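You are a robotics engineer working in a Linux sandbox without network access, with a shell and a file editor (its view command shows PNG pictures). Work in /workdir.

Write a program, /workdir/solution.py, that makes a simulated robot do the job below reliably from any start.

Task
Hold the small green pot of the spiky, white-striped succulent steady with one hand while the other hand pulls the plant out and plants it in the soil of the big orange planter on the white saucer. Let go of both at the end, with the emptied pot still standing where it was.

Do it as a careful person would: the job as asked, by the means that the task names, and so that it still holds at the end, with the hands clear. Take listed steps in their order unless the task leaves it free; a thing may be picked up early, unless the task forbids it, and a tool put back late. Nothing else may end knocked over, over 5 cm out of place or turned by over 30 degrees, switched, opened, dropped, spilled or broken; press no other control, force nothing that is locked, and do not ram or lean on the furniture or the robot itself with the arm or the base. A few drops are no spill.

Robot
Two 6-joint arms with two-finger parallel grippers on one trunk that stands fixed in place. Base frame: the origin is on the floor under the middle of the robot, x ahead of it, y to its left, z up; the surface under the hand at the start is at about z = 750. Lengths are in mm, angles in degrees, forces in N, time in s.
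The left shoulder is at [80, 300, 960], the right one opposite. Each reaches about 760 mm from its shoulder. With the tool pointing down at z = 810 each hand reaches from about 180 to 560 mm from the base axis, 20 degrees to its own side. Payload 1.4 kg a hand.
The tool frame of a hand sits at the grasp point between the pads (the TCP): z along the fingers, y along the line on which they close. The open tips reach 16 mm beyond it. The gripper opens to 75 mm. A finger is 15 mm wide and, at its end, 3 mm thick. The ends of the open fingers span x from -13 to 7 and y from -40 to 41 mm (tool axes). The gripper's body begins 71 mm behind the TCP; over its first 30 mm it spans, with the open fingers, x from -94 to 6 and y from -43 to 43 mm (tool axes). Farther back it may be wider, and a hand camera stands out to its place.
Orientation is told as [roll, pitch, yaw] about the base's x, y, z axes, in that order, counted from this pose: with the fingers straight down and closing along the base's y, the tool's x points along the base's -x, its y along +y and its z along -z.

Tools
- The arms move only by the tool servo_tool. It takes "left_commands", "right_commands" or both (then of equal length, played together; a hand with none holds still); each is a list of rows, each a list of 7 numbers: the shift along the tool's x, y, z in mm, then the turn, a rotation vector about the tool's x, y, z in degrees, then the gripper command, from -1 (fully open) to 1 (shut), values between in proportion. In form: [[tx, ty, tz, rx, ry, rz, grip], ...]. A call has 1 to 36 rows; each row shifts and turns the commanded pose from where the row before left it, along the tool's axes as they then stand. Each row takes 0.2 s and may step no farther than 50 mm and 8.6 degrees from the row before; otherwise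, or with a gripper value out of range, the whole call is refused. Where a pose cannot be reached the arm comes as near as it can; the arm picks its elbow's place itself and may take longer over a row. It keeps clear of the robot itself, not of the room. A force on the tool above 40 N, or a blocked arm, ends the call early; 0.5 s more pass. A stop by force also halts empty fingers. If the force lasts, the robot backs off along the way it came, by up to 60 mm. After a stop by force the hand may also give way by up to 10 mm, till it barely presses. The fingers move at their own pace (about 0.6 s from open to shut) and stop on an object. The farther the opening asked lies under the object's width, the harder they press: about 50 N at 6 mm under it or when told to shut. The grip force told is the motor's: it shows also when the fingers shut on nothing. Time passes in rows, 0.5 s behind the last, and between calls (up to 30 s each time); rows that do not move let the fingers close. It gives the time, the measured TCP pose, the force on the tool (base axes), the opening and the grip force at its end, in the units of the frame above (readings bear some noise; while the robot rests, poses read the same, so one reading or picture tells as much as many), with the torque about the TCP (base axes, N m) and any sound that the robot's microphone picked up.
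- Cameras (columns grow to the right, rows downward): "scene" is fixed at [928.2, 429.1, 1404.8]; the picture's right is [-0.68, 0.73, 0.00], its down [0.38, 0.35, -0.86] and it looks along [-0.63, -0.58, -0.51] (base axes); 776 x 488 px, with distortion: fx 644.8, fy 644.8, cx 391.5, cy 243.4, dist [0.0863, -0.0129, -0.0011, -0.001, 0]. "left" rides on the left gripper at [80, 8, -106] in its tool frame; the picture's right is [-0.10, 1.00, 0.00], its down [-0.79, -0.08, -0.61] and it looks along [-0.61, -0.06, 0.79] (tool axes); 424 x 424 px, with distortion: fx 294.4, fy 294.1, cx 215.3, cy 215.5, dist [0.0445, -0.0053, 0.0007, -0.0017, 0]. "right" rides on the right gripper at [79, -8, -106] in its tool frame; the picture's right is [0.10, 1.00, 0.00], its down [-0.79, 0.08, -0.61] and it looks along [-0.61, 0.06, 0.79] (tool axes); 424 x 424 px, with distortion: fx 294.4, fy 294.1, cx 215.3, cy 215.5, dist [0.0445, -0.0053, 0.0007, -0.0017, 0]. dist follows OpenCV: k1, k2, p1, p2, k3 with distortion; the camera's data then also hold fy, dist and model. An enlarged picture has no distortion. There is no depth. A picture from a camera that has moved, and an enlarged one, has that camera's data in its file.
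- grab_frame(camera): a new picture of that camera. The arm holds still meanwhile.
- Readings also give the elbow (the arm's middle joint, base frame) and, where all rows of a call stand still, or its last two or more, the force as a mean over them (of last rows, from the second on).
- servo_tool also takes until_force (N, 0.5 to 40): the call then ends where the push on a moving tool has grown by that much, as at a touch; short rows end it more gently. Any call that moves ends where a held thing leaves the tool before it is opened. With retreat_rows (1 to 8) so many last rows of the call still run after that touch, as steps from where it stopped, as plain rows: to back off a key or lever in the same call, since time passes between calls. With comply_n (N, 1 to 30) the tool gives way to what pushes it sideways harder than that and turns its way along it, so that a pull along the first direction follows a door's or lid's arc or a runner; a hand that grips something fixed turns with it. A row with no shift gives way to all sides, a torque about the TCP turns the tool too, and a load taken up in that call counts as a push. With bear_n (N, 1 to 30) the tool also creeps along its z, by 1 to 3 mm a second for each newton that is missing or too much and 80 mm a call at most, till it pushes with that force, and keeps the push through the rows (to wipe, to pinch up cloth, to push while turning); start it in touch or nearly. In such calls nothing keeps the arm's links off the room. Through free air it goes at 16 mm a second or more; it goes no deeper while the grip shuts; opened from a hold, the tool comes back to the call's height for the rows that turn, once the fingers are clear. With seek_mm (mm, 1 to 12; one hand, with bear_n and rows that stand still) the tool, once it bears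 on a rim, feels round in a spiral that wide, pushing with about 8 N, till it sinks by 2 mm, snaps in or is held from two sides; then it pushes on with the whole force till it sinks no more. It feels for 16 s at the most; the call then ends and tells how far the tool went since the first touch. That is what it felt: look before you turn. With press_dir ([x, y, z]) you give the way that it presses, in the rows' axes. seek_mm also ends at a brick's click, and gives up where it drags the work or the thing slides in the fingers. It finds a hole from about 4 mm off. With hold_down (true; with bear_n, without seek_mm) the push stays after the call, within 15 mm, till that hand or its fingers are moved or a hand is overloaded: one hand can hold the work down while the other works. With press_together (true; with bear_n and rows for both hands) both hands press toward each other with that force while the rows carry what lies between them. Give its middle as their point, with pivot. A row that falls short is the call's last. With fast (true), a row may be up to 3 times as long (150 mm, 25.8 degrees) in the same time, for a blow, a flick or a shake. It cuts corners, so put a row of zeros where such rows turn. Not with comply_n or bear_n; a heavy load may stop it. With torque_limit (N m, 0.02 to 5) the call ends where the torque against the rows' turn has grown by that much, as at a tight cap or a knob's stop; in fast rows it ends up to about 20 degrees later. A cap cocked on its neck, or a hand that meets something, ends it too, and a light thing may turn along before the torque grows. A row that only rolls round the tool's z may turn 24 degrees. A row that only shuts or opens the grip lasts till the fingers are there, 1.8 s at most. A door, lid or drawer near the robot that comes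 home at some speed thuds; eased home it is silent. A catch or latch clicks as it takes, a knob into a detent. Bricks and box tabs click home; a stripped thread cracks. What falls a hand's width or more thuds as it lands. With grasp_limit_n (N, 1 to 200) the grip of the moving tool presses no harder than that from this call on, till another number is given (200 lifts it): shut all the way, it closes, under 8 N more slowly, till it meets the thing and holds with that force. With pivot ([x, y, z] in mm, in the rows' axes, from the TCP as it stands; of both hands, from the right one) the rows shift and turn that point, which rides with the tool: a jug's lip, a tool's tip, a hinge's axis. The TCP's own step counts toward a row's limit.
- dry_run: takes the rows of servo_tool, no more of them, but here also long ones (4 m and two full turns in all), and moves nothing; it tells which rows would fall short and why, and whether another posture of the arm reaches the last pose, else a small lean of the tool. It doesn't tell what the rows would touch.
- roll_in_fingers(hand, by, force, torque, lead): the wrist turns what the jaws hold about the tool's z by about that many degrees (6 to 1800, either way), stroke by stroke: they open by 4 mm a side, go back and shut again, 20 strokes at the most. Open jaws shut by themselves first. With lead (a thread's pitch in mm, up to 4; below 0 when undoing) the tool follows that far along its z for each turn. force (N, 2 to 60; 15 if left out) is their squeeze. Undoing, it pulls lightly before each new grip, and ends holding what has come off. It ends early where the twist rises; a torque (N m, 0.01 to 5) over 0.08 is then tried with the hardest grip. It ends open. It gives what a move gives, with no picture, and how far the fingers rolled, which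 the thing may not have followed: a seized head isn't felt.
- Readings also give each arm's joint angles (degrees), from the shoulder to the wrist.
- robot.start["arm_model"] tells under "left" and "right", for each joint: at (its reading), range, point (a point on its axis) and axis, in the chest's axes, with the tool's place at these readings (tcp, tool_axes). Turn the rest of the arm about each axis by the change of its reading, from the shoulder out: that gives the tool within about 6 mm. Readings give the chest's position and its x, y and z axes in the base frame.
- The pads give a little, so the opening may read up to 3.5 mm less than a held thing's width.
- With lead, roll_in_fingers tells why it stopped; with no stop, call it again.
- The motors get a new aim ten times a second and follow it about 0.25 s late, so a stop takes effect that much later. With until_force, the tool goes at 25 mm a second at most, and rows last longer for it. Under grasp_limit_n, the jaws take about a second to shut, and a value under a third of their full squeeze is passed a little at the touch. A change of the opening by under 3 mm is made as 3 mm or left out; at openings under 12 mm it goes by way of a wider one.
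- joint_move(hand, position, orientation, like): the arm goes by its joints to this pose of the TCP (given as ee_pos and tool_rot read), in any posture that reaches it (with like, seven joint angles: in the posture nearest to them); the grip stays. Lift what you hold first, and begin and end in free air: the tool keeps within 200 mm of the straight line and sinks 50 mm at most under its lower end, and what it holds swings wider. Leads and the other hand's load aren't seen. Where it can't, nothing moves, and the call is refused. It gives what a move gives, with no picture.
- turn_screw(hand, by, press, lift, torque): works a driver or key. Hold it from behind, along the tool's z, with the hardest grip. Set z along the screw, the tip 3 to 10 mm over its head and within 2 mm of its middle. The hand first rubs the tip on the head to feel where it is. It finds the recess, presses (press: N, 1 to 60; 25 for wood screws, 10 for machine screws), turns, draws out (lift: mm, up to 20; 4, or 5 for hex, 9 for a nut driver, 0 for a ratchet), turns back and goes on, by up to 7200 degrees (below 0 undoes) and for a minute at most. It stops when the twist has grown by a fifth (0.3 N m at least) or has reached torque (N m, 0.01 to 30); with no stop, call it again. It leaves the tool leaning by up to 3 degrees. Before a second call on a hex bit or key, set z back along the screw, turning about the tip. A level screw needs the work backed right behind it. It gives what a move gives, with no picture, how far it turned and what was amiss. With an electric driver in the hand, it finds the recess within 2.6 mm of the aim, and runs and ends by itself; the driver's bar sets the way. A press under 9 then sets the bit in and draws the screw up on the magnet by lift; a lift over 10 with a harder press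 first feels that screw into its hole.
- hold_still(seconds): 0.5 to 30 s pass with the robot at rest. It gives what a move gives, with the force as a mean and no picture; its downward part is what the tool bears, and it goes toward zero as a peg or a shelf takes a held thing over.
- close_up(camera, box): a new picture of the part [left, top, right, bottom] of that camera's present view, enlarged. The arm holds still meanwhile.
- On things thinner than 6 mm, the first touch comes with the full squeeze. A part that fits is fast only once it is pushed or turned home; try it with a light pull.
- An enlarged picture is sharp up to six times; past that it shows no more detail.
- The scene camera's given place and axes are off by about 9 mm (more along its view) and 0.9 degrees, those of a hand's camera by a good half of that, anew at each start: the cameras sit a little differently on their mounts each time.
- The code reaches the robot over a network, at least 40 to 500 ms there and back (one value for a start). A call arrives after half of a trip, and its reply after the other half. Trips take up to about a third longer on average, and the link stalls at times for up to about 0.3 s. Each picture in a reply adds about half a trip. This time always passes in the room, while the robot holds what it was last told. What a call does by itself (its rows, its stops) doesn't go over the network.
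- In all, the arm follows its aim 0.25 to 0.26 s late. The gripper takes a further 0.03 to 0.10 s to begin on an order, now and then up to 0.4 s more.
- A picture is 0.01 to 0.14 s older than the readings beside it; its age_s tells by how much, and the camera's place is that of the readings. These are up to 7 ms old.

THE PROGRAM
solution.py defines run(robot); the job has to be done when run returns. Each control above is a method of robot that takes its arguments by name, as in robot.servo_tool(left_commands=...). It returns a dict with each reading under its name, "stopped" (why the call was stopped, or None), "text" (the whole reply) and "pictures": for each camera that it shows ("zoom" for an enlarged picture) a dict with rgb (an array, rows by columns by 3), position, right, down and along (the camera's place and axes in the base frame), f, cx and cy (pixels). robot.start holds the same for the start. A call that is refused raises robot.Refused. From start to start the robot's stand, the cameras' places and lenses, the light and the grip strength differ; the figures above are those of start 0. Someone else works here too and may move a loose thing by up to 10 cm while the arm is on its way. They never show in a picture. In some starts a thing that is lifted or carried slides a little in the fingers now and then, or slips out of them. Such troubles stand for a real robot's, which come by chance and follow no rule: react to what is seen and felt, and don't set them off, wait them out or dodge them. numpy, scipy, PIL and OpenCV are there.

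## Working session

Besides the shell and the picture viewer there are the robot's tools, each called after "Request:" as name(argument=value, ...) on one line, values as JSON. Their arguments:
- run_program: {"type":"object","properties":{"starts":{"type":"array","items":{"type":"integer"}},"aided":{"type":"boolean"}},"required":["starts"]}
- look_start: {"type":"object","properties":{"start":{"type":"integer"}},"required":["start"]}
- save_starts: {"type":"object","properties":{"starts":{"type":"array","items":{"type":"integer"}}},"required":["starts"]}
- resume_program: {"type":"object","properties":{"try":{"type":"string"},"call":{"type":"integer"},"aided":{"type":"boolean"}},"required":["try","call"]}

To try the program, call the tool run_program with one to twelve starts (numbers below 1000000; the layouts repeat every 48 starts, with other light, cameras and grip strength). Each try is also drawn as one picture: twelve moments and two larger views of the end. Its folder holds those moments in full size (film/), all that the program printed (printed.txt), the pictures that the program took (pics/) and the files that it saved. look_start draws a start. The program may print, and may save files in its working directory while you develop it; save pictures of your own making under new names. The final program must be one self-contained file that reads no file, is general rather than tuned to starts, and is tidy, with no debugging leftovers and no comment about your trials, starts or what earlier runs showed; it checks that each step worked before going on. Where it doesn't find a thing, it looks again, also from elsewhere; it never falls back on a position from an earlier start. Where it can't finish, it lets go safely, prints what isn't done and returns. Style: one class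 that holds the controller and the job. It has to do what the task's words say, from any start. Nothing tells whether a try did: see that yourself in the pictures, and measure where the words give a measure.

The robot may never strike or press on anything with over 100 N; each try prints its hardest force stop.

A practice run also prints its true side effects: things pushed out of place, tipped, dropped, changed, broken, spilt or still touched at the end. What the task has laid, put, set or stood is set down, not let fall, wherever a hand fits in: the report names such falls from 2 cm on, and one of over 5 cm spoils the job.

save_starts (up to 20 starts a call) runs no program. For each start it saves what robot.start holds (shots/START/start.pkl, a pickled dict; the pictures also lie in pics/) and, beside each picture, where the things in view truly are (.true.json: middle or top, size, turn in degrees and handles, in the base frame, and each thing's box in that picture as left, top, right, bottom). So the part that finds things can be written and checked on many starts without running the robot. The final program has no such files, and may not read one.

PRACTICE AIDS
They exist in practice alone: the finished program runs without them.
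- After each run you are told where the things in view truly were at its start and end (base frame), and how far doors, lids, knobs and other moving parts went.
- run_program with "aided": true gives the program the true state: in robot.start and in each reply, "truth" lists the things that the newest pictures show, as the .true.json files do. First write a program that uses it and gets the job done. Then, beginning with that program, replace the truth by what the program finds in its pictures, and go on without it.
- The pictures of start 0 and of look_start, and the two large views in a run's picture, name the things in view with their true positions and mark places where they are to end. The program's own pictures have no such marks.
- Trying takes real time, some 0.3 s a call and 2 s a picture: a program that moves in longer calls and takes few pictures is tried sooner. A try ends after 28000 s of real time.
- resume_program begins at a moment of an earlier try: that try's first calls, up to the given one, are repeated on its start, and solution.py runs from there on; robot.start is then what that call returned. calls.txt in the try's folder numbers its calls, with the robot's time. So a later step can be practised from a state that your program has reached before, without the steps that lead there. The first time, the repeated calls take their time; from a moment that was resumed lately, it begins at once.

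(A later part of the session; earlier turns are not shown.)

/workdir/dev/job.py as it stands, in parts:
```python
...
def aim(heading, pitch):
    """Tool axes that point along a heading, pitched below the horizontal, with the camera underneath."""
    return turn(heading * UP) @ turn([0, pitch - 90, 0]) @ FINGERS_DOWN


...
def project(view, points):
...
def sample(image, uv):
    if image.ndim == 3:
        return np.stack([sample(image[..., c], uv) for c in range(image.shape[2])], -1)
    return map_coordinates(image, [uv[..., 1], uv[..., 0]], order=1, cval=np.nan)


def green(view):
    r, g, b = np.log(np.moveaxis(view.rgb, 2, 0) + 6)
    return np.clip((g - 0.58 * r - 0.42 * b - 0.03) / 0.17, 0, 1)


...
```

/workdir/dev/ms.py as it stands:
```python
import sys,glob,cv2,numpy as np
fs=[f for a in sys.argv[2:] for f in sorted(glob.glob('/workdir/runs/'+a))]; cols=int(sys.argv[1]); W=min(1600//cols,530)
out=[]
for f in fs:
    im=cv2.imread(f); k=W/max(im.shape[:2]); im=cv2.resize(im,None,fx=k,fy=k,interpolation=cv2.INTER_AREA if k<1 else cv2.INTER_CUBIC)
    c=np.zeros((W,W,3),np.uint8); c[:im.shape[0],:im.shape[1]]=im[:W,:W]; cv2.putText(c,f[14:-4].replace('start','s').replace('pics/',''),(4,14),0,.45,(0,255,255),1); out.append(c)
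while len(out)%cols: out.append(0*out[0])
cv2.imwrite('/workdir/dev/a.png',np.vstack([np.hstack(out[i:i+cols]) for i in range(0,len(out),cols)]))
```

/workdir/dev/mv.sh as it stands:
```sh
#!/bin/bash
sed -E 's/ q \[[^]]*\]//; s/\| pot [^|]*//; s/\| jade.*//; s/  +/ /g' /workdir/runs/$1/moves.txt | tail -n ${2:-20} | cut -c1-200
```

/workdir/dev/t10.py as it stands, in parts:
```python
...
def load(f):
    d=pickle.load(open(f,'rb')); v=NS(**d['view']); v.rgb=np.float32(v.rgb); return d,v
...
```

View /workdir/dev/a.png

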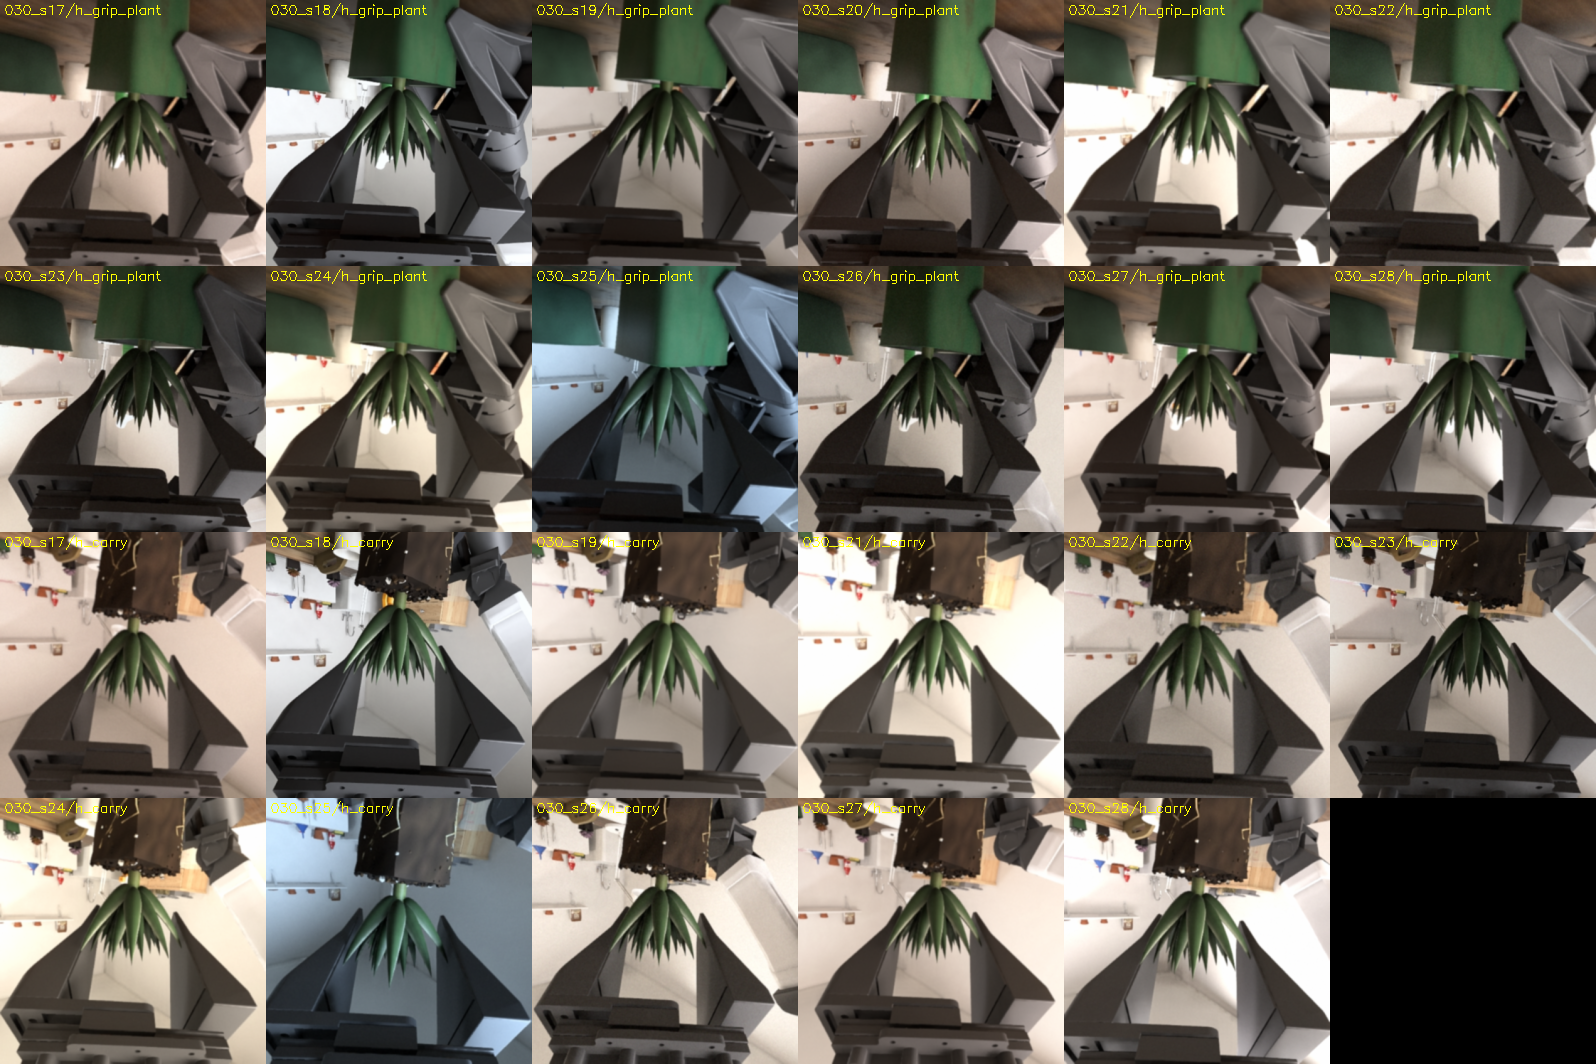

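```bash
cd /workdir; dev/mv.sh 030_start28 17 | head -13; echo; dev/mv.sh 030_start27 17 | head -13;  python3 dev/ms.py 4 '030_start2[2378]/h_plant*.png'
```

```text
[83 #66] r 6 p [ 527.5 -151.2 938. ] c-p [ 1.8 0.6 -2.6] rot [ 0.3 -0.3 0.6] F [-2.6 -0.5 2.9] w 57.1 | plant [525, -165, 904] y-67 t2 z850 
[88 #68] r 21 p [ 528.1 -148.7 924.3] c-p [ 1.2 -2.1 -0.9] rot [0.1 0. 0.7] F [-0.6 1.1 -0.8] w 57.1 | plant [526, -162, 890] y-66 t2 z836 
[94 #70] r 21 p [ 529.9 -149.6 914.4] c-p [-0.3 -2. -3. ] rot [-0.1 0.6 0.5] F [-5.9 0.8 -0.6] w 57.1 | plant [528, -162, 881] y-66 t2 z826 
[99 #72] r 21 p [ 530.8 -150.5 906.7] c-p [-1.4 -3.8 -7.3] rot [-0.2 0.9 0.1] F [-5.6 -0.4 0.8] w 55.1 | plant [529, -165, 872] y-70 t4 z816 
[104 #74] r 21 p [ 532.4 -150.1 897.2] c-p [-2.9 -4.7 -9.8] rot [-0.3 1.3 0.5] F [-0.9 1.3 1.2] w 55.1 | plant [530, -165, 863] y-71 t4 z807 
[109 #75] r 21 p [ 529.3 -147.9 884.1] c-p [-0.5 -7.5 -8.7] rot [-0.7 0.6 -0.4] F [-7.7 0.9 2.6] w 54.2 | plant [532, -165, 855] y-72 t8 z797 
[115 #76] r 21 p [ 528.3 -147.7 876.6] c-p [ 1.3 -10.3 -9.5] rot [-1.1 0.2 -0.9] F [-3.6 1.6 2.2] w 53.1 | plant [533, -167, 850] y-73 t11 z791 
[120 #77] r 21 p [ 529.6 -151. 876.2] c-p [ 1. -9.9 -9.8] rot [-1.4 0.4 -0.8] F [-6.9 2.4 0.4] w 53.1 | plant [534, -170, 849] y-73 t11 z790 
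[125 #78] r 21 p [ 528.2 -150.6 873. ] c-p [ 2.5 -10.6 -7. ] rot [-1.4 -0.3 -0.7] F [-5.9 1.2 1.7] w 52.2 | plant [535, -171, 849] y-75 t14 z788 
[126 #80] r 3 p [ 527.3 -146.7 875.2] c-p [ 0.9 -3.9 -2.2] rot [-0.5 -0.4 -0.4] F [-1.6 -0.9 0.5] w 52.2 | plant [535, -169, 850] y-75 t14 z790 
[127 #81] r 1 p [ 530.9 -148. 877.4] c-p [-2.7 -2.6 -4.4] rot [-0.3 0.1 -0. ] F [ 0.1 -0.4 1.8] w 75.1 | plant [529, -164, 854] y-73 t14 z795 
[129 #82] r 6 p [ 531.8 -146. 896.3] c-p [-0.9 -2. 6.1] rot [ 0.1 -0.7 0. ] F [ 1.1 -0.3 -4.7] w 75.1 | plant [528, -164, 854] y-73 t14 z794 
[130 #83] r 1 p [ 531.9 -146.1 901.4] c-p [-0.6 -3.1 5.6] rot [ 0.1 -0.8 0.1] F [ 0.1 0. -2.2] w 75.1 | plant [528, -164, 854] y-73 t14 z794 

[129 #80] r 21 p [ 632.3 -150.3 919.1] c-p [ 1.4 -2.6 -2.8] rot [0.1 0.2 0.4] F [-6.2 0.6 -2.4] w 55.9 | plant [630, -166, 888] y-72 t3 z833 
[135 #82] r 21 p [ 632.9 -148.8 909.2] c-p [ 0.5 -3.2 -4.9] rot [0.1 0.8 0.4] F [-0.5 0.7 -1.7] w 55.9 | plant [631, -164, 878] y-71 t3 z823 
[142 #84] r 21 p [ 634.2 -147.3 899.9] c-p [-0.9 -4.4 -7.6] rot [-0.1 1. 0.2] F [-11.4 0.7 0.7] w 55.5 | plant [633, -163, 870] y-73 t4 z814 
[148 #86] r 21 p [ 635.1 -147.4 890.5] c-p [ -1.2 -6.5 -10.2] rot [-0.2 1.2 -0.1] F [-10.4 0.3 1.5] w 54.7 | plant [636, -165, 862] y-73 t4 z806 
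[153 #87] r 21 p [ 634.9 -148. 881.5] c-p [ -1.1 -8. -13.2] rot [-0.5 1.6 -0.3] F [-8.4 0.9 1.5] w 54.7 | plant [637, -165, 854] y-73 t6 z797 
[158 #88] r 21 p [ 636.5 -148.2 874.9] c-p [ -2.6 -9.5 -15.5] rot [-0.5 2. -0.3] F [-11. 1. 1.8] w 54.7 | plant [638, -165, 848] y-73 t6 z791 
[163 #89] r 21 p [ 636. -149.2 873.8] c-p [ -3.1 -10. -16.6] rot [-0.5 2. -0.5] F [-7.5 0. 2.5] w 54.7 | plant [638, -166, 847] y-73 t6 z790 
[168 #90] r 21 p [ 635.9 -150.3 872.6] c-p [ -3.8 -9.7 -16.6] rot [-0.6 2.5 -0.5] F [-5.4 0.5 2.2] w 54.7 | plant [638, -168, 845] y-73 t6 z788 
[171 #92] r 4 p [ 635.7 -146. 874.9] c-p [ 0.2 -4.3 -2.3] rot [-0.3 0.2 -0.3] F [-2. -0.1 0.4] w 54.7 | plant [638, -167, 847] y-73 t7 z789 
[172 #93] r 1 p [ 636.1 -146. 875.2] c-p [-0.2 -4.3 -2.6] rot [-0.4 0.3 -0.2] F [ 2.3 -1.4 0.7] w 74.5 | plant [637, -168, 853] y-73 t9 z794 
[174 #94] r 6 p [ 635. -145. 889.1] c-p [ 1.1 -1. 11.1] rot [ 0.6 -0.7 0.3] F [ 4.1 0.2 -2.6] w 74.5 | plant [637, -168, 853] y-73 t9 z794 
[175 #95] r 1 p [ 635.7 -144.8 896.5] c-p [ 0.6 -2.1 12. ] rot [ 0.6 -0.8 0.2] F [10.5 0.7 -1.5] w 74.5 | plant [636, -168, 853] y-73 t9 z795 
[176 #96] r 1 p [ 635.2 -144.7 899. ] c-p [ 1.4 -3.1 12.3] rot [ 0.7 -0.9 0.3] F [ 1.2 0.2 -1.7] w 74.5 | plant [636, -168, 853] y-73 t9 z795 
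```

View /workdir/dev/a.png

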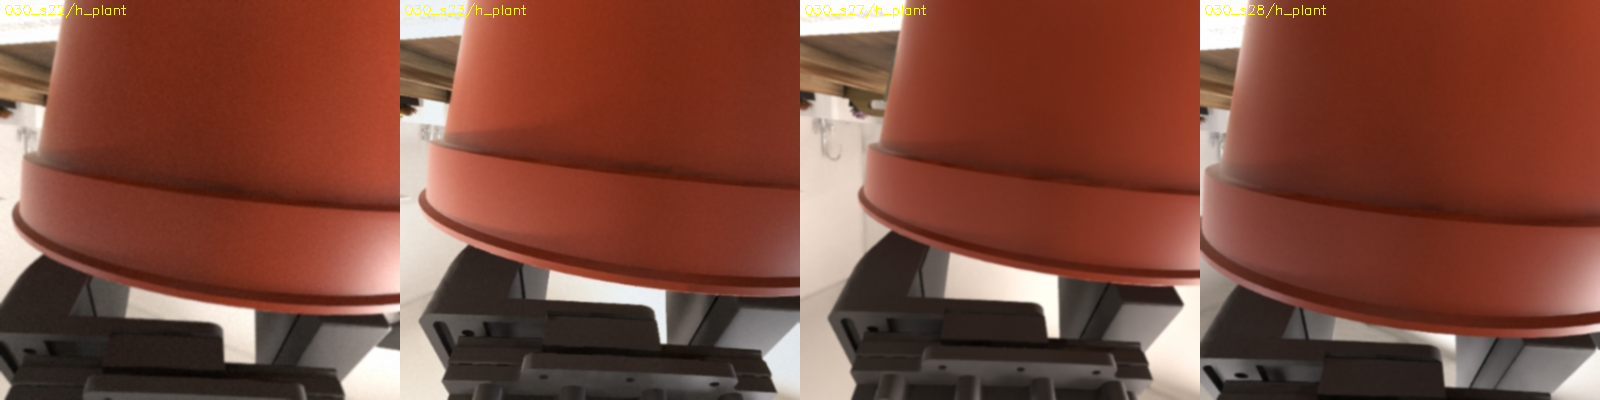

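```bash
cd /workdir/dev; cat > t15.py <<'E'
import pickle,glob,numpy as np,cv2
from job import *
out=[];acc=[]
for f in sorted(glob.glob('../runs/030*/hand_carry.pkl')):
    d=pickle.load(open(f,'rb')); v=SimpleNamespace(**d['view']); at,R=d['tcp']; h=d['held']
    P=R@aim(0,h.pitch).T
    foot=at-P@np.array([h.past,0,h.height-3])
    s,t=np.mgrid[125:15:-.5,-55:55:.5]
    pts=foot+s[...,None]*P[:,2]-t[...,None]*P[:,1]
    uv=project(v,pts); g=np.nan_to_num(sample(green(v),uv)); rgb=np.nan_to_num(sample(v.rgb,uv))
    out.append(np.vstack([rgb[...,::-1],np.dstack([g*255]*3)])); acc.append(g)
m=np.mean(acc[:1]+acc[2:],0)
out.append(np.vstack([np.dstack([m*255]*3)]*2))
cv2.imwrite('a.png',np.uint8(np.vstack([np.hstack(out[:6]),np.hstack(out[6:12])])))
for i in range(20,170,8): print(125-i/2,' '.join(f'{int(9.99*x)}' for x in m[i,30:191:5]))
E
python3 t15.py
```

```text
115.0 0 0 0 0 0 0 0 0 0 0 0 0 0 0 0 0 0 0 0 0 0 0 0 0 0 0 0 0 0 0 0 0 0
111.0 0 0 0 0 0 0 0 0 0 0 0 0 0 0 0 0 0 0 2 0 0 0 0 0 0 0 0 0 0 0 0 0 0
107.0 0 0 0 0 0 0 0 0 0 0 0 0 0 0 0 0 0 2 4 0 0 0 3 0 0 0 0 0 0 0 0 0 0
103.0 0 0 0 0 0 0 0 1 0 0 0 0 0 0 5 1 1 5 5 0 0 2 7 2 0 0 0 0 0 0 1 0 0
99.0 0 0 0 0 0 0 0 2 3 1 0 0 0 0 7 5 4 6 8 2 0 6 8 5 1 0 0 1 0 3 4 0 0
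95.0 0 0 0 1 0 0 0 0 8 4 2 1 3 1 6 9 7 9 8 5 3 9 9 5 1 0 2 2 3 8 0 0 0
91.0 0 0 0 1 4 3 0 0 1 9 5 3 5 5 5 9 8 9 9 7 5 9 9 6 3 2 5 3 9 3 0 0 0
87.0 0 0 0 0 1 7 4 0 0 5 9 6 5 6 9 9 8 9 9 6 8 9 7 5 5 5 4 9 6 0 0 0 0
83.0 0 0 0 0 0 1 8 6 1 0 8 9 7 6 9 9 8 9 9 7 9 9 5 5 4 5 9 8 0 0 0 0 0
79.0 0 0 0 0 0 0 0 7 8 3 0 9 9 8 6 8 8 9 9 8 9 9 6 4 6 9 8 1 0 0 0 0 0
75.0 0 0 0 0 0 0 0 0 2 9 6 4 9 9 9 6 9 9 9 9 7 7 4 7 9 8 1 0 0 0 0 0 0
71.0 0 0 0 0 0 0 0 0 0 1 9 9 7 9 9 8 9 9 9 9 4 6 9 9 8 0 0 0 0 0 0 0 0
67.0 0 0 0 0 0 0 0 0 0 0 0 5 9 9 9 9 9 9 9 8 7 9 9 8 0 0 0 0 0 0 0 0 0
63.0 0 0 0 0 0 0 0 0 0 0 0 0 0 9 9 9 9 9 9 8 9 9 5 0 0 0 0 0 0 0 0 0 0
59.0 0 0 0 0 0 0 0 0 0 0 0 0 0 0 0 1 4 9 9 7 3 0 0 0 0 0 0 0 0 0 0 0 0
55.0 0 0 0 0 0 0 0 0 0 0 0 0 0 0 0 0 1 8 9 5 0 0 0 0 0 0 0 0 0 0 0 0 0
51.0 0 0 0 0 0 0 0 0 0 0 0 0 0 0 0 0 0 4 5 3 0 0 0 0 0 0 0 0 0 0 0 0 0
47.0 0 0 0 0 0 0 0 0 0 0 0 0 0 0 0 0 0 0 0 0 0 0 0 0 0 0 0 0 0 0 0 0 0
43.0 0 0 0 0 0 0 0 0 0 0 0 0 0 0 0 0 0 0 0 0 0 0 0 0 0 0 0 0 0 0 0 0 0
```

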